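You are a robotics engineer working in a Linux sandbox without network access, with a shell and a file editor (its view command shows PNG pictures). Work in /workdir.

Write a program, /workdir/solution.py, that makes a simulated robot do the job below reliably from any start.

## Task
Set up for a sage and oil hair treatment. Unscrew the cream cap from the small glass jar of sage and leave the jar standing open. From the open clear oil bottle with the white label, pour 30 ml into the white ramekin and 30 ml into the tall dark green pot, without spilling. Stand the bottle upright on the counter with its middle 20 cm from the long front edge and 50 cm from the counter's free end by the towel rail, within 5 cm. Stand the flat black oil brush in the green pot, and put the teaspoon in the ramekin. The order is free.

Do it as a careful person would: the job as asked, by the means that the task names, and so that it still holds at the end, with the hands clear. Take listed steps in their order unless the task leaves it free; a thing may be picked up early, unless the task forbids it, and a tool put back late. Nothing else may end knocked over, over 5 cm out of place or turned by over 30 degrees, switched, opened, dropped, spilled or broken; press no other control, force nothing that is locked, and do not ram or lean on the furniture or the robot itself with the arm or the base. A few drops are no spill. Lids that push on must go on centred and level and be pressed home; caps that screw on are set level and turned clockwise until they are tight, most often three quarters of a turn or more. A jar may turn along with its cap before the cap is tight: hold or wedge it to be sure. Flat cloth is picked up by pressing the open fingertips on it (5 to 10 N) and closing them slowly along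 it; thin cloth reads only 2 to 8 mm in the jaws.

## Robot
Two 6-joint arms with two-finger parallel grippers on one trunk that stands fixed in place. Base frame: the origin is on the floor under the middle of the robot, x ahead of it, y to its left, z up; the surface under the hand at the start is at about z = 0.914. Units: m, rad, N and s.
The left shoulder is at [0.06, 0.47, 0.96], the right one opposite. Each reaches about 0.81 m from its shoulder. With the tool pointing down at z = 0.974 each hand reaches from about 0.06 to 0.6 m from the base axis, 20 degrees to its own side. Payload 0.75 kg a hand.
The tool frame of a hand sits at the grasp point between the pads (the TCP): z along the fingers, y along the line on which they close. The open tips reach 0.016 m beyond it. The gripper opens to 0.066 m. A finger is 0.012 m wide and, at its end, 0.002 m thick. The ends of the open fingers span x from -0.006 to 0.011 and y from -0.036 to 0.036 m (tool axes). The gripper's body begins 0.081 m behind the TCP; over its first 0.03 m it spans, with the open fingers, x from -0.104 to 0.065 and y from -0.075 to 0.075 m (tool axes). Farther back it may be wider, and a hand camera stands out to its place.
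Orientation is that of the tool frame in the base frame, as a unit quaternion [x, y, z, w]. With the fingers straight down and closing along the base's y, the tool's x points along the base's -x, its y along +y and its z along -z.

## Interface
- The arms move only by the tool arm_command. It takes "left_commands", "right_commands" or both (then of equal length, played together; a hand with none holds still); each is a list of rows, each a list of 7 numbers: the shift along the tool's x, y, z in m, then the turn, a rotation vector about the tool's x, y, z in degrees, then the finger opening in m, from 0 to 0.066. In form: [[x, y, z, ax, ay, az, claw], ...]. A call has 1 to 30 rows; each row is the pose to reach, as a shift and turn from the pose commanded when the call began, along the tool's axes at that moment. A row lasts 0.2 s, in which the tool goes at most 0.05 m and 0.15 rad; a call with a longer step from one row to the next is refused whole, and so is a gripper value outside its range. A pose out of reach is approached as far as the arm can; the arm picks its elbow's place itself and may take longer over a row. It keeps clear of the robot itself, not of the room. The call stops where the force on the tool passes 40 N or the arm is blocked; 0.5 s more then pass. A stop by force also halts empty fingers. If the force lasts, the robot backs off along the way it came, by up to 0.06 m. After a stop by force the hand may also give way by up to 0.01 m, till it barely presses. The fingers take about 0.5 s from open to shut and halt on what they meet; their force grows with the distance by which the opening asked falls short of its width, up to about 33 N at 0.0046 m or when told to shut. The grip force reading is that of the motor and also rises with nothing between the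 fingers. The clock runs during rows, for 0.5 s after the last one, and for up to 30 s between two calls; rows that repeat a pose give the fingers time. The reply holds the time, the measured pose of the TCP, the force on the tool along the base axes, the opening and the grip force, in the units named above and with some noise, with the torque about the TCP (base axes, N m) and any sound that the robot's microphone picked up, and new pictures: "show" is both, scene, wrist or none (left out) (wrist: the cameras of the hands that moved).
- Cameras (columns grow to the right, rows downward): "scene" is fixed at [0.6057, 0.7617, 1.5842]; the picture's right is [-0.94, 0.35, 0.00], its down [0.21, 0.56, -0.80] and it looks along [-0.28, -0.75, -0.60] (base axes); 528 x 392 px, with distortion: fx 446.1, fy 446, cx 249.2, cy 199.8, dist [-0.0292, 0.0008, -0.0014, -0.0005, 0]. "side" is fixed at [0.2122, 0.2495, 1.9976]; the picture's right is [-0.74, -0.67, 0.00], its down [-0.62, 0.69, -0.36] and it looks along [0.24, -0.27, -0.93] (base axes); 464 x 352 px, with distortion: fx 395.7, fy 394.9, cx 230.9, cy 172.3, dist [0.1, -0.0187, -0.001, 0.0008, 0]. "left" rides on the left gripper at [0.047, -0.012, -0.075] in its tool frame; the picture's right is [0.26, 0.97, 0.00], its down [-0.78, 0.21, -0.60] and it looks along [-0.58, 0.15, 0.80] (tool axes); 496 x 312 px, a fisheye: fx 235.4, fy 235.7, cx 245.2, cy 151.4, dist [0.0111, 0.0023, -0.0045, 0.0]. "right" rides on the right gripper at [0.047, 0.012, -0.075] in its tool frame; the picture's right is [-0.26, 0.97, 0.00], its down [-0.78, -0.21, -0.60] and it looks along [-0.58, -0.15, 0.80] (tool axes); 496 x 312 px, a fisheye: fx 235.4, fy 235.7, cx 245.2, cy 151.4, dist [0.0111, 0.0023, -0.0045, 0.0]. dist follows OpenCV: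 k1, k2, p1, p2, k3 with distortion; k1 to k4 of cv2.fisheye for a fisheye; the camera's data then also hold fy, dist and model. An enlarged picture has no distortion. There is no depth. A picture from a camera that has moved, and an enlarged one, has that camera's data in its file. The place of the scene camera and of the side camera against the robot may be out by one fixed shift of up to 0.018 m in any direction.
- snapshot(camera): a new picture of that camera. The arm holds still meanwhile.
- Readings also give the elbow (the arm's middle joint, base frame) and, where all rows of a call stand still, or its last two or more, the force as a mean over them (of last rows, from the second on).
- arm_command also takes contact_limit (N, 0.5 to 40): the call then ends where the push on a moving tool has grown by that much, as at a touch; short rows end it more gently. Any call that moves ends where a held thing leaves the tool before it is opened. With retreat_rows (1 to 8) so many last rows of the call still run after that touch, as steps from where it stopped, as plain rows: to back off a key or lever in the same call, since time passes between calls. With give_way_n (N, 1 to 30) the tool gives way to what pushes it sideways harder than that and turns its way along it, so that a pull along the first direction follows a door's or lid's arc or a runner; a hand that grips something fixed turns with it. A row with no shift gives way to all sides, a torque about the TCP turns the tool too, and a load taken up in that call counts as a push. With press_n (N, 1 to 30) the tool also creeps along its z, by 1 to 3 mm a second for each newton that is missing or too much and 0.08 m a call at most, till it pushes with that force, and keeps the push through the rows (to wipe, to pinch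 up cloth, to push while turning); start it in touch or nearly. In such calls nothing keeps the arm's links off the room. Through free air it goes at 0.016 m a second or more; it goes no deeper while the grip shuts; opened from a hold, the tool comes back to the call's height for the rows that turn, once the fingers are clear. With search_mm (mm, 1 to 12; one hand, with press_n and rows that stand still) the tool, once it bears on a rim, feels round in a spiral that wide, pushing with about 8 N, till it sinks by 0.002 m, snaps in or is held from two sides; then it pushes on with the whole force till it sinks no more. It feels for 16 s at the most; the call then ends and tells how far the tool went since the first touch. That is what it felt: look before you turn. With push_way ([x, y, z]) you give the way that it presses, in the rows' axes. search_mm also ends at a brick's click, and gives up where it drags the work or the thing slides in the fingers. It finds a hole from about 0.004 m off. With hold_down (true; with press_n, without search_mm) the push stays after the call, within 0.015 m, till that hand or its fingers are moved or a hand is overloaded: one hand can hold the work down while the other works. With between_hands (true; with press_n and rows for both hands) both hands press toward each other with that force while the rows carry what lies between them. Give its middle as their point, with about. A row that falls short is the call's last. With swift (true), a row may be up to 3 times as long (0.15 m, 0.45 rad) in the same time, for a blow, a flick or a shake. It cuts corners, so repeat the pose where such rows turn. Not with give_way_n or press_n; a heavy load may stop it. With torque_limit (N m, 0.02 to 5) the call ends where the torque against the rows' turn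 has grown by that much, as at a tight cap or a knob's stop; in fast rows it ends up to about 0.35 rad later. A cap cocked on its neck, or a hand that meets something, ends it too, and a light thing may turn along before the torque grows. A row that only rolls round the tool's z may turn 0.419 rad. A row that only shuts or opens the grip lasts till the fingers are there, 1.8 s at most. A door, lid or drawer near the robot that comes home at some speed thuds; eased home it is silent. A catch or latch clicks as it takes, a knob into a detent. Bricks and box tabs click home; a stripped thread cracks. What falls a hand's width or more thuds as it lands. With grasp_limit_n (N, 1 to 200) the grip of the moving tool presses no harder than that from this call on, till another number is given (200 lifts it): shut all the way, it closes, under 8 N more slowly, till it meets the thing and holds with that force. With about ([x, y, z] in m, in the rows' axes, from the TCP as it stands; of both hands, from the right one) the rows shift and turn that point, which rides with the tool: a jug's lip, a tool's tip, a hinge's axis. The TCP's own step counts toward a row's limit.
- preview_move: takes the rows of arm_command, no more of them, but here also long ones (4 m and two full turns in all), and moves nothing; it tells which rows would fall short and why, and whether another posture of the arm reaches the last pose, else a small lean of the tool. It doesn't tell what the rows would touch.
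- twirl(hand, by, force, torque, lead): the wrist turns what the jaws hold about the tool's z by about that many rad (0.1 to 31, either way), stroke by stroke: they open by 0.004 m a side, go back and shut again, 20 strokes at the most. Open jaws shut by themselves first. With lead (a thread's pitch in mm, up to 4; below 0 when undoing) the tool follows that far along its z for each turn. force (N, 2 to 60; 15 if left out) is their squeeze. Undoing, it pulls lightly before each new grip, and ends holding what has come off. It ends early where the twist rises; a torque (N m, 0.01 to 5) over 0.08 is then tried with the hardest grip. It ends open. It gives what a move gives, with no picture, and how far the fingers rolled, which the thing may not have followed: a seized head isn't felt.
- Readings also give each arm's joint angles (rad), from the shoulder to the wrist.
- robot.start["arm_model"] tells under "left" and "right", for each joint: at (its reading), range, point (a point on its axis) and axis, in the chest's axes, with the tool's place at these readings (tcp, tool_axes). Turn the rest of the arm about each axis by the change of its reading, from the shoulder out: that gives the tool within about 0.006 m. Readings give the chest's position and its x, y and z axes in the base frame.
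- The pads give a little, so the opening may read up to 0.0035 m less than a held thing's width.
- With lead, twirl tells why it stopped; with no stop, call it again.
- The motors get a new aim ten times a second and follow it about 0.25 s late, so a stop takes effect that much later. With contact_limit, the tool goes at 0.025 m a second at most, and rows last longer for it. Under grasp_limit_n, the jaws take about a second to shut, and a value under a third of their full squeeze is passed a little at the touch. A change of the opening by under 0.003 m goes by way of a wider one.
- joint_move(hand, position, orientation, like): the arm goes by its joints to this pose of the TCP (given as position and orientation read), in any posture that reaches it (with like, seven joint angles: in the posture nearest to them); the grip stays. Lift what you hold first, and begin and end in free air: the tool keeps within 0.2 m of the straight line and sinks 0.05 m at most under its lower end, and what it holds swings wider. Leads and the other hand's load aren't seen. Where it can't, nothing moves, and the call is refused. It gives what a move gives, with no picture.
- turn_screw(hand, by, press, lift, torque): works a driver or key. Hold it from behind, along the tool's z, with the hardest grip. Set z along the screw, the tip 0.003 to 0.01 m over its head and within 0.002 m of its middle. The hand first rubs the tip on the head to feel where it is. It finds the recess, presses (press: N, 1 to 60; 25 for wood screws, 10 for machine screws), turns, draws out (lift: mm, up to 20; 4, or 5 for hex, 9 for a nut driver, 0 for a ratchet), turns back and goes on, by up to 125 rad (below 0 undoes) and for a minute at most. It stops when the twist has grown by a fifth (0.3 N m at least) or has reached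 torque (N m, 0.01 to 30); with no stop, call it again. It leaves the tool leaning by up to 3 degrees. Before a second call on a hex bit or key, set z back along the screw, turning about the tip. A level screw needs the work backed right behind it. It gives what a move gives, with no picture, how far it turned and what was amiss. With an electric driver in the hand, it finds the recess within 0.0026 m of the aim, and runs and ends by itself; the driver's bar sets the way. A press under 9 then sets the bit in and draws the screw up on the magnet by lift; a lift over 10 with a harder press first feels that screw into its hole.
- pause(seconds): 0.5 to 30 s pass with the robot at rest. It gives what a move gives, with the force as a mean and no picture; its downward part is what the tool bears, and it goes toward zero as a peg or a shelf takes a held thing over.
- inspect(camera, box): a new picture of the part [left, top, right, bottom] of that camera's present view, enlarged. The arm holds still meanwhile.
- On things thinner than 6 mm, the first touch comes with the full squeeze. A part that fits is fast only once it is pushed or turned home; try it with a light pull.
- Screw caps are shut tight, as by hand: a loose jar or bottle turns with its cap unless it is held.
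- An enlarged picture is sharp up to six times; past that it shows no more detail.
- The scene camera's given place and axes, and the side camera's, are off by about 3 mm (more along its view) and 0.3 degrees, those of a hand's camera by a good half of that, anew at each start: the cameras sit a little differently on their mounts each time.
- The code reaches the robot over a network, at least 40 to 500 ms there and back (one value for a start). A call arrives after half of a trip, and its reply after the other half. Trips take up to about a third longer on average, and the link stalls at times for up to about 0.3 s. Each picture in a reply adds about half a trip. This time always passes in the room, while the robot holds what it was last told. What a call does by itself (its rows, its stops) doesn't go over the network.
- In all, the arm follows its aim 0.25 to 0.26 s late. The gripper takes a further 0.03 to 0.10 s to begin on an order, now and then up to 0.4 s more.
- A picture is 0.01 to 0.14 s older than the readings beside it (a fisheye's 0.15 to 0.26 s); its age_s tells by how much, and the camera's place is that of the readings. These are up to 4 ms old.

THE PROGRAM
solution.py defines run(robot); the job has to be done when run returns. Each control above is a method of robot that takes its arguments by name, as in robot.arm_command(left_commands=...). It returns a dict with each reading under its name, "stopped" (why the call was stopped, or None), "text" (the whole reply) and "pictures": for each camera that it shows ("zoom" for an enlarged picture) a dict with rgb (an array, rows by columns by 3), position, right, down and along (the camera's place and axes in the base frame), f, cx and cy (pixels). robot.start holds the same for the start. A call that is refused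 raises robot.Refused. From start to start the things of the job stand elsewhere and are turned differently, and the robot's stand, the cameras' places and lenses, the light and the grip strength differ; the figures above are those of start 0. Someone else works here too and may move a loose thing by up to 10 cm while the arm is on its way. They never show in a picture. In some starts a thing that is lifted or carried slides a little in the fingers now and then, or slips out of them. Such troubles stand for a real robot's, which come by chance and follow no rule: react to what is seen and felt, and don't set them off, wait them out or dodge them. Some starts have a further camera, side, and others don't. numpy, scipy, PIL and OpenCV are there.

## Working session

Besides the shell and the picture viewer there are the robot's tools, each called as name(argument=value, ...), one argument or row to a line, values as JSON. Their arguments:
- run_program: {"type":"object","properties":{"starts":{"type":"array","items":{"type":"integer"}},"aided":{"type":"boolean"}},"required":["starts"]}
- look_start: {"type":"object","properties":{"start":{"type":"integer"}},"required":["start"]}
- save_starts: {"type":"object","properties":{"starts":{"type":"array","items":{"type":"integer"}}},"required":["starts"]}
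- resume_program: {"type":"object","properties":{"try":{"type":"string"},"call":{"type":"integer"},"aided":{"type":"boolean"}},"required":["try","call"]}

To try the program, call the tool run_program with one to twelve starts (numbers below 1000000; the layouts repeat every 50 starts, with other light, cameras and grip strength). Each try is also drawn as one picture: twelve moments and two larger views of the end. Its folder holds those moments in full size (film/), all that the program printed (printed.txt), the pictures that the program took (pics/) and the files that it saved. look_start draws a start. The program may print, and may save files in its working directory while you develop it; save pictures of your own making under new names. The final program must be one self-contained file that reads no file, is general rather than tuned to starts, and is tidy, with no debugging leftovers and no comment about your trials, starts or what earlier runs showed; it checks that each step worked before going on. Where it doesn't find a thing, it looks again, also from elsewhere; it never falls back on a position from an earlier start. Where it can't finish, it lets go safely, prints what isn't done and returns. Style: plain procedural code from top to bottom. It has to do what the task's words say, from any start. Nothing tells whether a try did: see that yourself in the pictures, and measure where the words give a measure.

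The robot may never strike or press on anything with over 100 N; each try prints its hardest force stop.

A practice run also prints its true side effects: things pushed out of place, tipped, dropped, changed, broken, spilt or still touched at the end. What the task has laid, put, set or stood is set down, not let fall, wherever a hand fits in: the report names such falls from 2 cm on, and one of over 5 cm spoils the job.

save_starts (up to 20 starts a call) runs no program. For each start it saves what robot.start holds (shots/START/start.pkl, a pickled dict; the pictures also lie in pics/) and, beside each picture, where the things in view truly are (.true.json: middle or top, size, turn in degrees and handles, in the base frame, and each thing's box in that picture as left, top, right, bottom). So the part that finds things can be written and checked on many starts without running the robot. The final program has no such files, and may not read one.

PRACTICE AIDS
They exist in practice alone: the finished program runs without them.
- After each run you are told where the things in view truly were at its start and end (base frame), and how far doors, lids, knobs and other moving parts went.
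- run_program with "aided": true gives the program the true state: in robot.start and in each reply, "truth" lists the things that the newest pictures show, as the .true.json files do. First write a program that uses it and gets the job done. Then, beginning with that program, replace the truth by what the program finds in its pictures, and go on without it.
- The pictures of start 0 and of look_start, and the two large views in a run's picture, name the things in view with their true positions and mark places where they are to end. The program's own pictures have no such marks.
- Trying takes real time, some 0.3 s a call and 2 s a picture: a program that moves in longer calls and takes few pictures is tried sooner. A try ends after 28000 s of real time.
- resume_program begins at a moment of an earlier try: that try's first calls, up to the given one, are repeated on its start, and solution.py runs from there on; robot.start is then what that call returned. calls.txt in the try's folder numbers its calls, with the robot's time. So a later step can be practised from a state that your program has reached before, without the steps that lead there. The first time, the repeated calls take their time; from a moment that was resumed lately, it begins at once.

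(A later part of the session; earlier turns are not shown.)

```bash
cd /workdir; sed -n 420,560p src/g_task.py; cat src/f_look.py
```

```text
    def lift():
        return tool_pose("right")[2, 3] - tool_pose("left")[2, 3]

    seat, hold = (S.place["jar"] @ CAP_GRASPS[0])[:3, 3], tool_pose("left")
    for _ in range(4):
        fingers("right", OPEN)
        roll_to("right", HIGHEST[5] - rad(7), 40)
        back = -tool_pose("right")[:2, 0]
        glide("right", shift(seat) @ aim(np.arctan2(back[1], back[0]), np.pi / 2), step=0.004, rounds=3)
        if fingers("right", 0) < WIDTH["cap"] - 0.008:
            raise GiveUp("the fingers missed the cap")
        roll_to("right", LOWEST[5] + rad(7), 30)
        before = lift()
        glide("right", shift(0, 0, 0.025) @ tool_pose("right"), step=0.002, rounds=0)
        if lift() - before > 0.016 and S.reply["right_finger_gap"] > WIDTH["cap"] - 0.008:
            glide("left", hold, step=0.003, tolerance=0.003, rounds=1)
            return
    raise GiveUp("the cap does not come off")


def take_cap_off():
    """The right hand stands the jar at the front edge, the left holds it there and the right unscrews the cap."""
    def options():
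        x, y = combos(S.edge + np.array([0.036, 0.046]), np.arange(-0.26, 0.12, 0.02))
        spots = np.stack([x, y, np.full(len(x), COUNTER)], -1)
        return standing_on(spots), np.repeat(rate_workplace(shift(spots)) - 60 * (x - x[0]), len(CIRCLE))

    need("jar")
    if not S.loosened and rate_workplace(S.place["jar"]) > 8:
        pick("right", "jar")
        put_down("right", options)
    grasp("left", "jar", JAR_HOLDS)
    grasp("right", "jar", CAP_GRASPS, way_in=CAP_WAY_IN)
    S.loosened = True
    unscrew()
    S.opened = True
    S.held["right"] = ("cap", inv(CAP_GRASPS[0]) @ shift(0, 0, JAR_TOP - CAP_HEIGHT))
    S.place["open jar"] = S.place.pop("jar")
    glide("right", shift(0, 0, 0.015) @ tool_pose("right"), step=0.004, rounds=0)
    let_go("left", OPEN)
    park("left")
    set_aside("right")
    park("right")


def open_jar():
    """Takes the cap off, unless it lies on the counter or the jar is seen without it."""
    if S.opened and "cap" not in S.place:
        need("open jar")
        if refit("jar", close_ups(S.place["open jar"]), S.place["open jar"])[1] > CLEAR["jar"] + 0.2:
            S.opened, S.place["jar"] = False, S.place.pop("open jar")
    if not S.opened:
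        take_cap_off()
    if "cap" in S.place:
        check_place("cap")


def return_jar():
    """Stands the open jar where it stood, turned as it was."""
    if not S.opened:
        raise GiveUp("its cap is still on")
    for _ in range(3):
        need("open jar")
        check_place("open jar")
        if "jar" not in S.origin or norm(S.place["open jar"][:3, 3] - S.origin["jar"][:3, 3]) < 0.035:
            return
        targets = near_goal(S.origin["jar"], rad([0, -10, 10]))
        pick("right", "open jar", put_costs("right", "open jar", targets))
        put_down("right", lambda: targets)
        park("right")
    raise GiveUp("the jar does not stay at its place")


# ---------------------------------------------------------------- the job

def need(*names):
    for name in names:
        if name not in S.place:
            search(name)


def recover():
    """Sets down what the hands hold and draws them back."""
    for hand in HANDS[::-1]:
        for _ in range(2):
            try:
                if hand in S.held:
                    set_aside(hand)
                elif tool_pose(hand)[2, 3] < COUNTER + 0.12:
                    let_go(hand, min(OPEN, S.reply[hand + "_finger_gap"] + 0.025))
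                park(hand)
                break
            except S.troubles as reason:
                print(f"The {hand} hand cannot be drawn back: {reason}.")


def attempt(text, step, *arguments, tries=4):
    """Tries a step a few times. Tells whether it worked."""
    for _ in range(tries):
        try:
            step(*arguments)
            return True
        except S.troubles as reason:
            print(f"While trying to {text}: {reason}.")
            recover()
    return False


def run(robot):
    vars(S).update(robot=robot, reply=robot.start, troubles=(GiveUp, robot.Refused, ValueError, LookupError),
                   command={}, pull={}, claw={hand: OPEN for hand in HANDS}, map_placed=False,
                   error={hand: np.zeros(9) for hand in HANDS}, sightings={hand: [] for hand in HANDS},
                   place={}, held={}, lost={}, origin={}, stowed=set(), loosened=False, opened=False,
                   label_known=False, oil=None, filling=None, tilt_error=0.0, poured=dict.fromkeys(VESSELS, 0.0))
    for hand in HANDS:
        restart_command(hand)
        S.pull[hand] *= 0
    if not attempt("survey the counter", survey):
        print("Not done: the whole job.")
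        return
    for name in THINGS:
        attempt(f"find the {name}", need, name, tries=1)
    vessels = sorted(VESSELS, key=lambda name: S.place[name][1, 3] if name in S.place else 1)
    steps = [(f"pour 30 ml into the {name}", pour, name) for name in vessels] + [
        ("stand the bottle at its place", stand_bottle),
        ("put the teaspoon in the ramekin", stow, "spoon", "ramekin", spoon_targets, 0.05),
        ("unscrew the jar's cap", open_jar),
        ("put the jar back", return_jar),
        ("stand the brush in the pot", stow, "brush", "pot", brush_targets, 0.105)]
    for step in steps:
        attempt(*step)
    # A step that is done only checks its result, so this round is the final look.
    undone = [step[0] for step in steps if not attempt(*step, tries=2)]
    recover()
    print("Not done: " + "; ".join(undone) + "." if undone else "All done.")


# ---------------------------------------------------------------- keeping track of the things

THINGS = ("pot", "ramekin", "jar", "bottle", "brush", "spoon")
OUTWARD = {"left": 1, "right": -1}
PADS, HAND_CAMERA = shift(0, 0, 0.012), np.array([0.047, 0, -0.075])
BRISTLES_START, BRUSH_END = 0.075, 0.1

# Where a hand's camera overlooks the counter: x, y (outward), z, heading from straight out of the shoulder, pitch, roll.
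LOOKOUTS = ((0.33, 0.22, 1.12, 0, 90, 0), (0.43, 0.22, 1.12, 0, 78, 90), (0.42, 0.12, 1.12, 0, 65, 0),
            (0.48, 0.08, 1.16, -30, 30, -90), (0.45, 0.16, 1.16, 30, 30, 90), (0.4, 0.16, 1.16, 0, 45, 150))


def heading(hand, point):
    return np.arctan2(point[..., 1] - SHOULDER[hand][1], point[..., 0] - SHOULDER[hand][0])


def overlook(hand):
    """Pictures of the counter from the hand's camera."""
    pictures, side = [], OUTWARD[hand]
    for x, y, z, yaw, pitch, roll in LOOKOUTS:
        point = np.array([x, side * y, z])
        options = postures(hand, shift(point) @ aim(heading(hand, point) + side * rad(yaw), rad(pitch), -side * rad(roll)))
        if np.isfinite(strain(options).min()):
            travel(hand, options[strain(options).argmin()], tolerance=0.05)
            pictures.append(hand_picture(hand))
    park(hand)
    return pictures


def park(hand):
    if np.abs(joints(hand) - READY).max() > rad(8):
        travel(hand, READY, OPEN, tolerance=0.05)


def survey():
    """Maps the counter, calibrates both arms on the map and finds the things."""
    S.fixed = {camera: prepare(dict(picture, camera=camera, pose=camera_pose(picture)))
               for camera, picture in S.robot.start["pictures"].items() if camera not in HANDS}
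    main = "side" if "side" in S.fixed else "scene"
    find_counter(list(S.fixed.values()))
    tiles = [fixed_picture(main, [(x + dx, y + dy, COUNTER) for dx in (-0.13, 0.13) for dy in (-0.17, 0.17)])
             for x in (0.37, 0.62) for y in (-0.42, -0.1, 0.22)]
    tiles = [tile for tile in tiles if tile] + [S.fixed[main]]
    build_map(tiles)
    for camera, picture in S.fixed.items():
        pose = picture["pose"]
        if camera != main and register(picture)[0] < 0.6:
            picture["pose"] = pose
    views = [picture for hand in HANDS for picture in overlook(hand)]
    if min(len(S.sightings[hand]) for hand in HANDS) < 3:
        raise GiveUp("the hand cameras cannot find their place on the counter")
    place_map(tiles[:-1] + list(S.fixed.values()) + views)
    find_counter(list(S.fixed.values()) + views)
    sharpen_counter(list(S.fixed.values()) + views)
    pictures = [fixed_picture(camera) for camera in S.fixed] + [view for view in views if view["pose"][2, 2] < -0.6]
    for name in THINGS:
        pose = find(name, pictures)
        if pose is not None:
            S.place[name] = pose
    build_map(tiles)


def track(name, pictures):
    """Finds the thing at or near its last place. Tells whether it is found or merely hidden."""
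    known = S.place[name]
    pose, quality, share = refit(name, pictures, known)
    hidden = share < 0.15
    if hidden or quality < CLEAR[name] + 0.15:
        elsewhere = find(name, pictures, known, 0.1 + (CLEAR[name] if hidden else quality))
        if elsewhere is None and (hidden or quality < CLEAR[name]):
            return hidden or quality > CLEAR[name] - 0.1
        pose = pose if elsewhere is None else elsewhere
    if name in ROUND:
        pose[:3, :3] = known[:3, :3]
    S.label_known &= name != "bottle" or norm(pose[:3, 3] - known[:3, 3]) < 0.015
    S.place[name] = pose
    return True


def lose(name):
    S.lost[name] = S.place.pop(name)
    raise GiveUp(f"the {name} is no longer where it was")


def check_place(name, pictures=()):
    """Measures the thing's place anew, in close-ups and in these pictures."""
    if not track(name, close_ups(S.place[name]) + list(pictures)):
        lose(name)


def look_over():
    """Checks with the fixed cameras that the things which they can see have not been moved."""
    pictures = [fixed_picture(camera) for camera in S.fixed]
    for name in sorted(set(S.place) - S.stowed):
        known = S.place[name]
        pose, quality, share = refit(name, pictures, known)
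        if share > 0.5 and (quality < CLEAR[name] + 0.1 or norm(pose[:3, 3] - known[:3, 3]) > 0.01):
            track(name, close_ups(S.place[name]))
            if norm(S.place[name][:3, 3] - known[:3, 3]) < (0.03 if name == "bottle" else 0.012):
                S.place[name] = known


def close_ups(pose):
    """Enlarged pictures of the fixed cameras round this place."""
    corners = apply(shift(pose[:3, 3]), np.array(combos([-0.12, 0.12], [-0.12, 0.12], [0, 0.1])).T)
    return [picture for picture in (fixed_picture(camera, corners) for camera in S.fixed) if picture]


def look_down_on(pose):
    """A picture of this place from a free hand, in a list that is empty if no hand gets there."""
    turn, pitch, height = combos(rad([0, -30, 30]), rad([90, 75, 60, 45]), [0.25, 0.29])
    options = []
    for hand in set(HANDS) - set(S.held):
        poses = shift(*pose[:2, 3], COUNTER) @ aim(heading(hand, pose[:3, 3]) + turn, pitch) @ shift(0, 0, -height / np.sin(pitch))
        cost, q = rate(hand, poses[:, None], OPEN)
        cost += height / np.sin(pitch) / 0.05
        options.append((cost.min(), hand, q[cost.argmin(), 0]))
    cost, hand, q = min(options, default=(np.inf, None, None))
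    if np.isinf(cost):
        return []
    travel(hand, q, OPEN, tolerance=0.05)
    picture = hand_picture(hand)
    park(hand)
    return [picture]


def search(name):
    """Looks for a thing whose place is not known, spot by spot, from the fixed cameras and from the hands."""
    near = S.lost.get(name)
    spots = [shift(S.edge + 0.14, S.end - y, COUNTER) for y in (0.55, 0.35, 0.15, 0.75)]
    if near is not None:
        spots = [shift(*near[:2, 3], COUNTER)] + sorted(spots, key=lambda spot: norm(spot[:2, 3] - near[:2, 3]))
    pictures = [fixed_picture(camera) for camera in S.fixed]
    for spot in spots:
        for look in (close_ups, look_down_on):
            pictures += look(spot)
            pose = find(name, pictures, near if spot is spots[0] else None)
            if pose is not None:
                S.place[name] = pose
                S.label_known &= name != "bottle"
                return
    raise GiveUp(f"the {name} cannot be found")


def look_at(name, hand):
    """Measures the place of the thing in front of the hand anew."""
    picture = hand_picture(hand)
    if name == "bottle":
        if not see_bottle(picture):
            check_place(name)
            if not see_bottle(picture):
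                lose(name)
        return
    pose, quality, share = refit(name, [picture], S.place[name])
    if quality > CLEAR[name] + 0.15 and share > 0.3:
        S.place[name] = pose
    else:
        check_place(name, [picture])


def see_bottle(picture):
    """Measures the standing bottle and its label in a picture from its side. Tells whether it is there."""
    spread = [0.004, 0.001, 0.002, 0, 0, rad(5)]
    rough, outline_shows = find_shoulder(picture, S.place["bottle"])
    pose = turn_to_label(picture, fit_bottle(picture, turn_to_label(picture, rough), spread)[0])
    starts = [pose] + [shift(rough[:3, 3] - pose[:3, 3] + z * UP) @ pose for z in (-0.003, 0.003)]
    pose, quality = max((fit_bottle(picture, start, spread) for start in starts), key=lambda pair: pair[1])
    if quality < max(0.83, 1.55 - outline_shows):
        return False
    pose[2, 3] = COUNTER
    S.place["bottle"], S.label_known = pose, True
    return True


def sight_cost(grips):
    """How badly the hand's camera sees the bristles, for poses of the brush in the tool frame."""
    ray = apply(grips, [(BRUSH_END, 0, 0.005)])[..., 0, :] - HAND_CAMERA
    return np.interp(np.degrees(np.arctan2(-ray[..., 0], ray[..., 2])), [0, 52, 56, 62, 72, 75, 80], [30, 12, 2, 0, 0, 12, 30])


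def see_bristles(hand, picture):
    """Finds how the held brush has swung and slid, by the step from its dark head to its pale bristles.

    Tells whether they show.
    """
    def at(image, x, y):
        return sample(picture, image, apply(tool_pose(hand) @ grips, np.c_[x, open_side * y, np.full(len(x), 0.005)]))[0]

    grip, light = S.held[hand][1], np.log(picture["even"][..., 1] + 0.03)
    open_side = -np.sign((inv(grip) @ picture["mount"])[1, 3])
    swing, skew, slide = combos(rad(np.arange(-30, 60, 0.5)), rad(np.arange(-2, 2.1, 0.5)), np.arange(-4, 5) * 0.003)
    grips = PADS @ spin(1, swing) @ spin(2, skew) @ inv(PADS) @ grip @ shift(slide, 0, 0)
    x, y = combos([0.003, 0.01, 0.018], np.linspace(0, 0.014, 5))
    colour = at(picture["colours"], BRISTLES_START + x, y)
    step = np.clip((at(light, BRISTLES_START + x, y) - at(light, BRISTLES_START - x, y)) / 0.7, -1, 1)
    clearness = (step * colour[..., SOLID] * (1 - colour[..., GREEN])).mean(1)
    x, y = np.array([(0.01, 0.0055), (0.03, 0.0055), (0.05, 0.018), (0.06, 0.018), (0.07, 0.018), (0.09, 0.018)]).T
    side = np.tanh(np.abs(at(light, x, y + 0.0015) - at(light, x, y - 0.0015)) / 0.5).mean(1)
    best = (clearness + 0.3 * side - 0.02 * ((slide / 0.005) ** 2 + (skew / rad(1.5)) ** 2) - 0.15 * np.abs(swing)).argmax()
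    if clearness[best] > 0.6:
        S.held[hand] = ("brush", grips[best])
    return clearness[best] > 0.6


def look_in_hand(hand):
    """Measures how the held thing sits in the fingers."""
    check_grip(hand)
    picture = hand_picture(hand)
    name, grip = S.held[hand]
    tool = tool_pose(hand)
    expected = tool @ grip
    if name == "bottle":
        pose, quality, miss = fit_label(picture, expected, expected)
        if quality > 0.8 and miss < 0.0003:
            return picture
        rough = fit_bottle(picture, expected, [0.003, 0.001, 0.007, rad(0.3), rad(2.5), rad(4)])[0]
        pose, quality = max((pose, quality + 0.02), fit_label(picture, rough, expected)[:2], key=lambda pair: pair[1])
    elif name == "spoon":
        spread = np.array([0.004, 0.0015, 0.001, 0, rad(4), rad(0.7)])
        change, quality, _ = fit(name, [(picture, expected)], spread, inv(grip) @ PADS, stay=0.1)
        pose = expected @ change
    else:
        if name == "brush" and sight_cost(grip) < 20:
            see_bristles(hand, picture)
        return picture
    if quality > 0.65:
        S.held[hand] = (name, inv(tool) @ pose)
    return picture
```

```bash
cd /workdir; cat src/c_see.py src/e_oil.py
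```

```text
# ---------------------------------------------------------------- cameras and the map of the counter

MAP_CORNER, MAP_SIZE, MAP_STEP = np.array([0.15, -0.8]), (720, 1360), 0.001


def camera_pose(picture):
    pose = shift(picture["position"])
    axes = np.stack([picture["right"], picture["down"], picture["along"]], 1)
    pose[:3, :3] = Rotation.from_matrix(axes).as_matrix()
    return pose


def project(picture, points):
    """Pixels of points in the picture, which holds its camera's true pose under "pose"."""
    local = (np.asarray(points) - picture["pose"][:3, 3]) @ picture["pose"][:3, :3]
    x, y, z = local[..., 0], local[..., 1], local[..., 2]
    k = picture.get("dist")
    if picture.get("model") == "fisheye":
        off_axis = np.hypot(x, y) + 1e-12
        angle = np.minimum(np.arctan2(off_axis, z), 1.6)
        scale = angle * np.polyval([k[3], k[2], k[1], k[0], 1], angle ** 2) / off_axis
        x, y = x * scale, y * scale
    else:
        x, y = x / np.maximum(z, 1e-3), y / np.maximum(z, 1e-3)
        if k is not None:
            r2 = np.minimum(x * x + y * y, 1.5)
            gain = 1 + r2 * (k[0] + r2 * (k[1] + r2 * k[4]))
            x, y = (x * gain + 2 * k[2] * x * y + k[3] * (r2 + 2 * x * x),
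                    y * gain + 2 * k[3] * x * y + k[2] * (r2 + 2 * y * y))
    return np.stack([picture["cx"] + picture["f"] * x, picture["cy"] + picture.get("fy", picture["f"]) * y], -1)


def sample(picture, image, points):
    """The image's values at a two-dimensional array of points, and which of the points are in the picture."""
    pixels = project(picture, points).astype(np.float32)
    height, width = image.shape[:2]
    seen = (pixels[..., 0] > 1) & (pixels[..., 0] < width - 2) & (pixels[..., 1] > 1) & (pixels[..., 1] < height - 2)
    return cv2.remap(image, pixels, None, cv2.INTER_LINEAR), seen


def pixel_size(picture, points):
    """The length on a level surface that one pixel covers at these points."""
    ray = points - picture["pose"][:3, 3]
    return (ray ** 2).sum(-1) / picture["f"] / np.maximum(-ray[..., 2], 1e-3)


def blur(image, sigma):
    return cv2.GaussianBlur(image, (0, 0), sigma)


def shrink(mask, size):
    return cv2.erode(mask.astype(np.uint8), np.ones((size, size))) > 0


def bare_wood(picture):
    return shrink((picture["colours"][..., SOLID] < 0.5) & (open_view(picture, None) > 0.5), 5)


def grain(values, mask):
    """The fine pattern of the values inside the mask, with even contrast."""
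    mask = mask.astype(np.float32)

    def mean(image, sigma):
        return blur(image * mask, sigma) / (blur(mask, sigma) + 1e-4)

    detail = (mean(values, 1.2) - mean(values, 4.8)) * mask
    return detail / np.sqrt(mean(detail ** 2, 9.6) + 0.03 ** 2)


def map_grid(cell):
    x, y = [MAP_CORNER[i] + MAP_STEP * (np.arange(MAP_SIZE[i] // cell) * cell + (cell - 1) / 2) for i in (0, 1)]
    return np.stack([*np.meshgrid(x, y, indexing="ij"), np.full((len(x), len(y)), COUNTER)], -1)


def build_map(pictures):
    """A view of the counter from straight above; its wood grain is what the hand cameras find their place by."""
    grid = map_grid(1)
    total, weight = np.zeros(MAP_SIZE, np.float32), np.zeros(MAP_SIZE, np.float32)
    for picture in pictures:
        image, seen = sample(picture, np.dstack([np.log(picture["rgb"][..., 1] + np.float32(10)), bare_wood(picture)]), grid)
        values, seen = image[..., 0], seen & (image[..., 1] > 0.9)
        shared = seen & (weight > 0)
        if shared.sum() > 2000:
            values = values + np.median(total[shared] / weight[shared] - values[shared])
        inside = np.minimum(cv2.distanceTransform(seen.astype(np.uint8), cv2.DIST_L2, 3) / 20, 1)
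        trust = (inside * (MAP_STEP / pixel_size(picture, grid)) ** 4).astype(np.float32)
        total += values * trust
        weight += trust
    wood = (weight > 0) & (grid[..., 0] > S.edge + 0.008) & (grid[..., 1] < S.end - 0.005)
    S.map = {}
    for cell in (4, 2, 1):
        values, mask = [cv2.resize(image, None, fx=1 / cell, fy=1 / cell, interpolation=cv2.INTER_AREA)
                        for image in (total / (weight + 1e-12), wood.astype(np.float32))]
        S.map[cell] = (grain(values, mask > 0.9), mask > 0.9, map_grid(cell))


def register(picture, search=False):
    """Moves the picture's pose until its wood grain lies on the map's. Gives the match and its area in square cm."""
    source = np.dstack([np.log(picture["rgb"][..., 1] + np.float32(10)), bare_wood(picture)])
    height = picture["pose"][2, 3] - COUNTER
    sources = {cell: blur(source, max(0.3, 0.3 * cell * MAP_STEP * picture["f"] / height)) for cell in S.map}

    def view(pose, cell, window):
        posed, grid = dict(picture, pose=pose), S.map[cell][2][window]
        image, seen = sample(posed, sources[cell], grid)
        mask = seen & (image[..., 1] > 0.9) & (pixel_size(posed, grid) < 0.0025 + 0.0012 * cell)
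        return grain(np.ascontiguousarray(image[..., 0]), mask), mask, grid

    pose = picture["pose"]
    rows, columns = np.nonzero(view(pose, 4, np.s_[:, :])[1])
    if len(rows) < 200:
        return 0.0, 0.0
    top, left = max(rows.min() - 5, 0), max(columns.min() - 5, 0)
    bottom, right = min(rows.max() + 6, MAP_SIZE[0] // 4), min(columns.max() + 6, MAP_SIZE[1] // 4)
    windows = {cell: np.s_[top * 4 // cell:bottom * 4 // cell, left * 4 // cell:right * 4 // cell] for cell in S.map}
    reach = 14 if search else 5
    around = np.pad(S.map[4][0], reach)[top:bottom + 2 * reach, left:right + 2 * reach]
    trials = []
    for turn in zip(*combos(*[rad([-7, -3.5, 0, 3.5, 7] if search else [0])] * 3)):
        trial = shift(pose[:3, 3]) @ twist(np.r_[0, 0, 0, turn]) @ shift(-pose[:3, 3]) @ pose
        pattern = view(trial, 4, windows[4])[0]
        score = cv2.matchTemplate(around, pattern, cv2.TM_CCORR) / (norm(pattern) + 1e-6)
        best = np.array(np.unravel_index(score.argmax(), score.shape))
        trials.append((score.max(), shift(*(best - reach) * 4 * MAP_STEP, 0) @ trial))
    pose = max(trials, key=lambda trial: trial[0])[1]
    for cell, rounds in ((4, 15), (2, 6), (1, 3)):
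        wanted, known = S.map[cell][0][windows[cell]], S.map[cell][1][windows[cell]]
        for _ in range(rounds):
            pattern, mask, grid = view(pose, cell, windows[cell])
            mask = shrink(mask & known, 3)
            if mask.sum() < 100:
                return 0.0, 0.0
            slope = np.stack(np.gradient((pattern + wanted) / 2, cell * MAP_STEP), -1)[mask]
            ray = grid[mask] - pose[:3, 3]
            slope = np.c_[slope, -(slope * ray[:, :2]).sum(1) / ray[:, 2]]
            jacobian = np.c_[slope, np.cross(ray, slope)]
            residual = pattern[mask] - wanted[mask]
            weighted = jacobian.T / (1 + (residual / 0.6) ** 2)
            step = np.linalg.solve(weighted @ jacobian + np.diag([100] * 3 + [10] * 3), weighted @ residual)
            pose = shift(pose[:3, 3]) @ twist(step) @ shift(-pose[:3, 3]) @ pose
            if np.abs(step).max() < 1e-4 * cell:
                break
    picture["pose"] = pose
    return float(np.corrcoef(pattern[mask], wanted[mask])[0, 1]), mask.sum() / 100


def fixed_picture(camera, points=None):
    """A new picture of a fixed camera, enlarged round the points if any are given. None if they are out of view."""
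    if points is None:
        picture = call("snapshot", camera=camera)["pictures"][camera]
    else:
        box = box_round(S.fixed[camera], points)
        if box is None:
            return None
        picture = call("inspect", camera=camera, box=box)["pictures"]["zoom"]
    return prepare(dict(picture, camera=camera, pose=S.fixed[camera]["pose"]))


def box_round(picture, points):
    pixels = project(picture, points).reshape(-1, 2)
    size = np.array(picture["rgb"].shape[1::-1])
    low, high = np.maximum(pixels.min(0) - 2, 0), np.minimum(pixels.max(0) + 2, size)
    return [int(v) for v in (*low, *high)] if (high - low > 12).all() else None


# ---------------------------------------------------------------- calibration of the arms

def sighting_miss(error, hand, q, pose):
    """How far (in about one standard deviation) the arm model with these errors is from a pose seen by the camera."""
    model = links(SHOULDER[hand] + error[6:], q + error[:6])[2]
    turn = Rotation.from_matrix(np.swapaxes(model[..., :3, :3], -1, -2) @ pose[..., :3, :3]).as_rotvec()
    return np.concatenate([(pose[..., :3, 3] - model[..., :3, 3]) / 0.0015, turn / rad(0.4)], -1)


ERROR_SPREAD = np.r_[rad([1.5, 1.0, 1.0, 4.0, 3.0, 3.0]), 0.004, 0.004, 0.004]


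def calibrate(hand):
    """Fits the arm's joint offsets to all its sightings; the newest counts most."""
    q, poses, trust = [np.array(column) for column in zip(*S.sightings[hand])]
    trust = trust * np.r_[np.ones(len(q) - 1), 3.0]
    spread = ERROR_SPREAD * np.r_[np.ones(6), np.full(3, 1 if S.map_placed else 4)]

    def misses(error):
        return np.r_[(sighting_miss(error, hand, q, poses) * trust[:, None]).ravel(), error / spread]

    S.error[hand] = least_squares(misses, S.error[hand], x_scale=spread, loss="soft_l1", f_scale=2).x


def hand_picture(hand):
    """A new picture of a hand's camera. Where it shows enough wood, it also improves the arm's calibration."""
    picture = dict(call("snapshot", camera=hand)["pictures"][hand], camera=hand)
    picture["mount"] = mount = inv(read_pose(hand)) @ camera_pose(picture)
    picture["pose"] = expected = tool_pose(hand) @ mount
    prepare(picture)
    rough = len(S.sightings[hand]) < 4
    for search in (False, True)[not S.sightings[hand]:1 + rough] if expected[2, 2] < -0.2 else ():
        match, area = register(picture, search)
        jump = untwist(inv(expected) @ picture["pose"])
        plausible = rough or (norm(jump[:3]) < 0.015 and norm(jump[3:]) < rad(3))
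        if match > 0.7 and area > 60 and plausible:
            S.sightings[hand].append((joints(hand), picture["pose"] @ inv(mount), min(1.0, np.sqrt(area / 400))))
            calibrate(hand)
            if not rough:
                picture["pose"] = tool_pose(hand) @ mount
            return picture
        picture["pose"] = expected
    return picture


def place_map(pictures):
    """Shifts, turns and scales the map, with the cameras and sightings that go with it, into the robot's frame."""
    middle = np.array([0.5, 0.0, COUNTER])

    def moved(x, pose):
        out = spin(2, x[2]) @ shift(-middle) @ pose
        out[..., :3, 3] = out[..., :3, 3] * (1 + x[3]) + middle + [x[0], x[1], 0]
        return out

    data = {hand: [np.array(column) for column in zip(*S.sightings[hand])] for hand in HANDS}
    spread = np.r_[0.012, 0.012, rad(0.4), 0.012, ERROR_SPREAD, ERROR_SPREAD]

    def misses(x):
        parts = [sighting_miss(error, hand, data[hand][0], moved(x, data[hand][1])) * data[hand][2][:, None]
                 for hand, error in zip(HANDS, x[4:].reshape(2, -1))]
        return np.r_[np.concatenate(parts).ravel(), x / spread]

    x = least_squares(misses, np.zeros(len(spread)), x_scale=spread, loss="soft_l1", f_scale=2).x
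    for hand, error in zip(HANDS, x[4:].reshape(2, -1)):
        S.error[hand] = error
        S.sightings[hand] = [(q, moved(x, pose), trust) for q, pose, trust in S.sightings[hand]]
    for picture in pictures:
        picture["pose"] = moved(x, picture["pose"])
    S.map_placed = True


# ---------------------------------------------------------------- the bottle seen from close by

WINDOW_MIDDLE, WINDOW_HALF = rad(90), rad(65)
BOTTLE_RADIUS, OIL_RADIUS = 0.0242, 0.0228
LOGO_HEIGHT, LOGO_INSIDE, LOGO_OUTSIDE = 0.0679, 0.0068, 0.0093
BOTTLE_FLOOR, LIP_RADIUS = 0.005, 0.009
BOTTLE_INSIDE = np.array([(0.098, OIL_RADIUS), (0.106, 0.0213), (0.114, 0.0173), (0.122, 0.0093), (BOTTLE_TOP, LIP_RADIUS)])
ML_PER_METRE = 1e6 * np.pi * OIL_RADIUS ** 2


def on_wall(angles, heights, radius=BOTTLE_RADIUS):
    return np.stack(np.broadcast_arrays(radius * np.cos(angles), radius * np.sin(angles), heights), -1)


def label_edges(name, eye):
    """The edges of the label, its brown band and its ring (SOLID) and the bottle's fainter sides (PALE), from the eye."""
    def covered(angle):
        return abs(wrap(angle - WINDOW_MIDDLE)) > WINDOW_HALF + 0.05

    facing, half = np.arctan2(eye[1], eye[0]), np.arccos(BOTTLE_RADIUS / norm(eye[:2]))
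    heights = np.linspace(LABEL_FOOT, LABEL_TOP, 31)
    lines = [(on_wall(angle, heights), spin(2, angle)[:3, 1], SOLID)
             for angle in WINDOW_MIDDLE + np.array([-1, 1]) * WINDOW_HALF if abs(wrap(angle - facing)) < half - 0.1]
    for angle in (facing - half, facing + half):
        lines += [(on_wall(angle, part), spin(2, angle)[:3, 0], SOLID if clear and covered(angle) else PALE)
                  for part, clear in ((heights[:5], True), (heights[4:-7], False), (heights[-8:], True))]
    for angle in facing + np.arange(0.1 - half, half - 0.15, 0.05):
        if covered(angle + 0.025):
            lines += [(on_wall(angle + np.array([0, 0.05]), z), UP, SOLID) for z in (LABEL_FOOT, BAND_FOOT, LABEL_TOP)]
    around = np.arange(16)[:, None] * np.pi / 8 + [-0.1, 0.1]
    for radius in (LOGO_INSIDE, LOGO_OUTSIDE):
        angles = WINDOW_MIDDLE + np.pi + radius * np.cos(around) / BOTTLE_RADIUS
        arcs = on_wall(angles, LOGO_HEIGHT + radius * np.sin(around))
        lines += [(arc, np.ones(3), SOLID) for arc in arcs[np.abs(wrap(angles[:, 0] - facing)) < half - 0.3]]
    return edge_points(lines, eye)


def toward_camera(picture, pose):
    """The eye in the bottle's frame, and a frame in the bottle's middle whose x points to it."""
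    eye = apply(inv(pose), [picture["pose"][:3, 3]])[0]
    return eye, shift(0, 0, 0.05) @ spin(2, np.arctan2(eye[1], eye[0]))


def find_shoulder(picture, pose):
    """The pose near this one at which the bottle's shoulder and neck show, darker than what is behind, and how clearly."""
    eye, frame = toward_camera(picture, pose)
    z = np.arange(0.087, BOTTLE_TOP, 0.002)
    radius = np.interp(z, *BOTTLE_INSIDE.T) + 0.001
    slope = np.gradient(radius, z)
    half = np.arccos(np.clip((radius - slope * (z - eye[2])) / norm(eye[:2]), -1, 1))
    sides = [on_wall(np.arctan2(eye[1], eye[0]) + side * half, z, radius) for side in (-1, 1)]
    points, normals, _ = edge_points([(side, side[1:] * [1, 1, 0], PALE) for side in sides], eye)
    moves = np.stack(combos(np.arange(-6, 7) * 0.004, np.arange(-24, 25) * 0.0015, np.arange(-2, 3) * 0.002), -1)
    poses = pose @ frame @ shift(moves) @ inv(frame)
    blue = np.log(picture["even"][..., 2] + 0.05)
    inner, outer = [sample(picture, blue, apply(poses, points + way * 0.0018 * normals))[0] for way in (-1, 1)]
    score = np.clip((outer - inner) / 0.12, -0.2, 1).mean(1) - 2 * np.abs(moves) @ [1, 0.3, 5]
    return poses[score.argmax()], score.max()


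def fit_bottle(picture, pose, spread):
    """The bottle's pose in a picture from its side, and how well its edges fit.

    The spread is for shifts toward the camera, across and up, then for turns about these three ways.
    """
    bare = dict(picture, plain=2 * picture["even"], colours=np.ones_like(picture["colours"]),
                free=np.ones_like(picture["free"]))
    for scale in (1, 0.4):
        frame = toward_camera(picture, pose)[1]
        change, quality, _ = fit("bottle", [(bare, pose)], scale * np.array(spread), frame, label_edges)
        pose = pose @ change
    return pose, quality


def fit_label(picture, pose, expected):
    """Sets the label's edges exactly on the picture's. Gives the pose, the share that fits and how far they were off."""
    spread = np.array([0.003, 0.001, 0.006, rad(0.3), rad(1.5), rad(4)])
    frame, image, first_miss = toward_camera(picture, pose)[1], np.log(picture["even"] + 0.05), None
    for reach in (0.002, 0.0014, 0.001, 0.0008, 0.0008):
        points, normals, kinds = label_edges("bottle", toward_camera(picture, pose)[0])
        points, normals = points[kinds == SOLID], normals[kinds == SOLID]
        offsets = np.linspace(-1, 1, 33) * (reach + 0.0003)
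        across, seen = sample(picture, image, apply(pose, points[:, None] + offsets[:, None] * normals[:, None]))
        slope = norm(np.gradient(across, offsets, axis=1), axis=-1) * np.exp(-(offsets / reach) ** 2) + 1e-3
        found, trust = slope ** 4 @ offsets / (slope ** 4).sum(1), np.tanh(slope.max(1) / 200) * seen.all(1)
        normals = normals @ frame[:3, :3]
        jacobian = np.c_[normals, np.cross(apply(inv(frame), points), normals)]
        drift, step = untwist(inv(expected @ frame) @ pose @ frame), np.zeros(6)
        for _ in range(4):
            weighted = jacobian.T * trust / (1 + (5 * (found - jacobian @ step) / reach) ** 2) / 0.0005 ** 2
            step = np.linalg.solve(weighted @ jacobian + np.diag(spread ** -2), weighted @ found - drift / spread ** 2)
        pose = pose @ frame @ twist(step) @ inv(frame)
        first_miss = first_miss or np.percentile(np.abs(jacobian @ step), 80)
    return pose, (trust * (np.abs(found - jacobian @ step) < 0.0003)).mean(), first_miss


def label_ink(angles, heights):
    """What ink on the label (1) and its absence (-0.3) speak for; 0 where the label leaves a gap."""
    across = np.abs(wrap(angles - WINDOW_MIDDLE - np.pi))
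    ring = np.hypot(across * BOTTLE_RADIUS, heights - LOGO_HEIGHT)
    ink = ((heights > BAND_FOOT) & (heights < LABEL_TOP)) | ((ring > LOGO_INSIDE) & (ring < LOGO_OUTSIDE))
    text = sum((across < rad(half)) & (np.abs(heights - z) < 0.0037) for half, z in ((24, 0.0523), (47, 0.04)))
    return np.where(ink, 1.0, np.where(text, 0.5, -0.3)) * (across < np.pi - WINDOW_HALF) * (heights < LABEL_TOP)


def turn_to_label(picture, pose):
    """The bottle's pose, turned about its axis so that the label's print lies where the picture shows it."""
    eye = toward_camera(picture, pose)[0]
    angles = np.arctan2(eye[1], eye[0]) + rad(np.arange(-64, 65, 2.0))
    heights = np.arange(0.028, 0.0975, 0.001)[:, None]
    green = sample(picture, np.log(picture["even"][..., 1] + 0.03), apply(pose, on_wall(angles, heights)))[0]
    dark = ramp(cv2.dilate(green, np.ones((9, 1)), anchor=(0, 8)) - green, 0.15, 0.65)
    turns = rad(np.arange(0, 360, 2.0))
    ink = label_ink(angles - turns[:, None, None], heights[5:-5])
    score = np.max([(ink * (dark[k:k + ink.shape[1]] - 0.45 * (ink > 0))).sum((1, 2)) for k in range(11)], 0)
    return pose @ spin(2, np.angle(np.exp(1j * turns[score > score.max() - 1]).mean()))


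def window_angle(grip):
    """How far the gap in the label is from facing the hand's camera, for poses of the bottle in the tool frame."""
    return np.abs(wrap(np.arctan2(-grip[..., 2, 1], -grip[..., 2, 0]) - WINDOW_MIDDLE))


def oil_level(picture, pose, low, high):
    """How high, from low to high, the oil stands in the nearly upright bottle. None if it does not show.

    The level is an edge right across the label's gap, more amber below. The far side's brown band counts less.
    """
    eye = toward_camera(picture, pose)[0]
    angles = np.arctan2(eye[1], eye[0]) + rad(np.arange(-55, 56, 1.0))
    angles = angles[np.abs(wrap(angles - WINDOW_MIDDLE)) < WINDOW_HALF - rad(5)]
    if len(angles) < 8:
        return None
    levels = np.arange(low - 0.001, high + 0.001, 0.0002)
    foot = apply(pose, on_wall(angles, 0.0, OIL_RADIUS))
    near = on_wall(angles, levels[:, None] + (pose[2, 3] - foot[:, 2]) / pose[2, 2], OIL_RADIUS)
    ray = near - eye
    far_height = near[..., 2] - 2 * ray[..., 2] * (near * ray)[..., :2].sum(-1) / (ray ** 2)[..., :2].sum(-1)
    wall = sample(picture, np.log(picture["even"] + 0.05), apply(pose, near))[0]
    colour = cv2.blur(np.dstack([3 * (wall[..., 0] - wall[..., 1]), wall[..., 1]]), (3, 3))
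    step = -np.gradient(colour, axis=0)
    edge = 0.7 * np.tanh(norm(step, axis=-1) / 0.04) + 0.3 * np.tanh(step[..., 0] / 0.03)
    score = blur(edge * np.where(np.abs(far_height - LABEL_TOP) < 0.004, 0.7, 1), 2.5).mean(1)
    best = (score + 6 * levels).argmax()
    return levels[best] if score[best] > 0.3 else None


def read_oil(hand, picture, least, most):
    """Reads how many millilitres are left in the held bottle. What is gone counts for the vessel being filled."""
    pose = tool_pose(hand) @ S.held[hand][1]
    level = oil_level(picture, pose, *(BOTTLE_FLOOR + np.array([least, most]) / ML_PER_METRE))
    turned = not S.filling and (inv(pose) @ turn_to_label(picture, pose))[0, 0] < 0.7
    if level is None or fit_label(picture, pose, pose)[1] < (0.92 if turned else 0.65):
        raise GiveUp("the oil's level does not show")
    left = (level - BOTTLE_FLOOR) * ML_PER_METRE
    if S.filling:
        S.poured[S.filling] += S.oil - left
    S.oil, S.filling = left, None


def outflow(tilt, seconds):
    """The millilitres that run out in this time. The flow goes with the square of what stands above the lip."""
    z = np.arange(BOTTLE_FLOOR, BOTTLE_TOP, 0.0005)
    radius, tilt = np.interp(z, *BOTTLE_INSIDE.T), np.asarray(tilt)[..., None]
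    fill = np.clip((((BOTTLE_TOP - z) * np.cos(tilt) + 0.0017) / np.sin(tilt) - LIP_RADIUS) / radius, -1, 1)
    kept = 1e6 * 0.0005 * (radius ** 2 * (np.arcsin(fill) + fill * np.sqrt(1 - fill ** 2) + np.pi / 2)).sum(-1)
    excess = np.maximum(S.oil - kept, 0)
    return excess - excess / (1 + 0.0174 * (seconds + 1.25) * excess)


def tilt_for(amount):
    """The tilt, as the arm reads it, at which this many millilitres run out in the usual time."""
    tilts = rad(np.arange(60, 115, 0.1))
    return np.interp(amount, outflow(tilts, 2.0), tilts) - S.tilt_error
```

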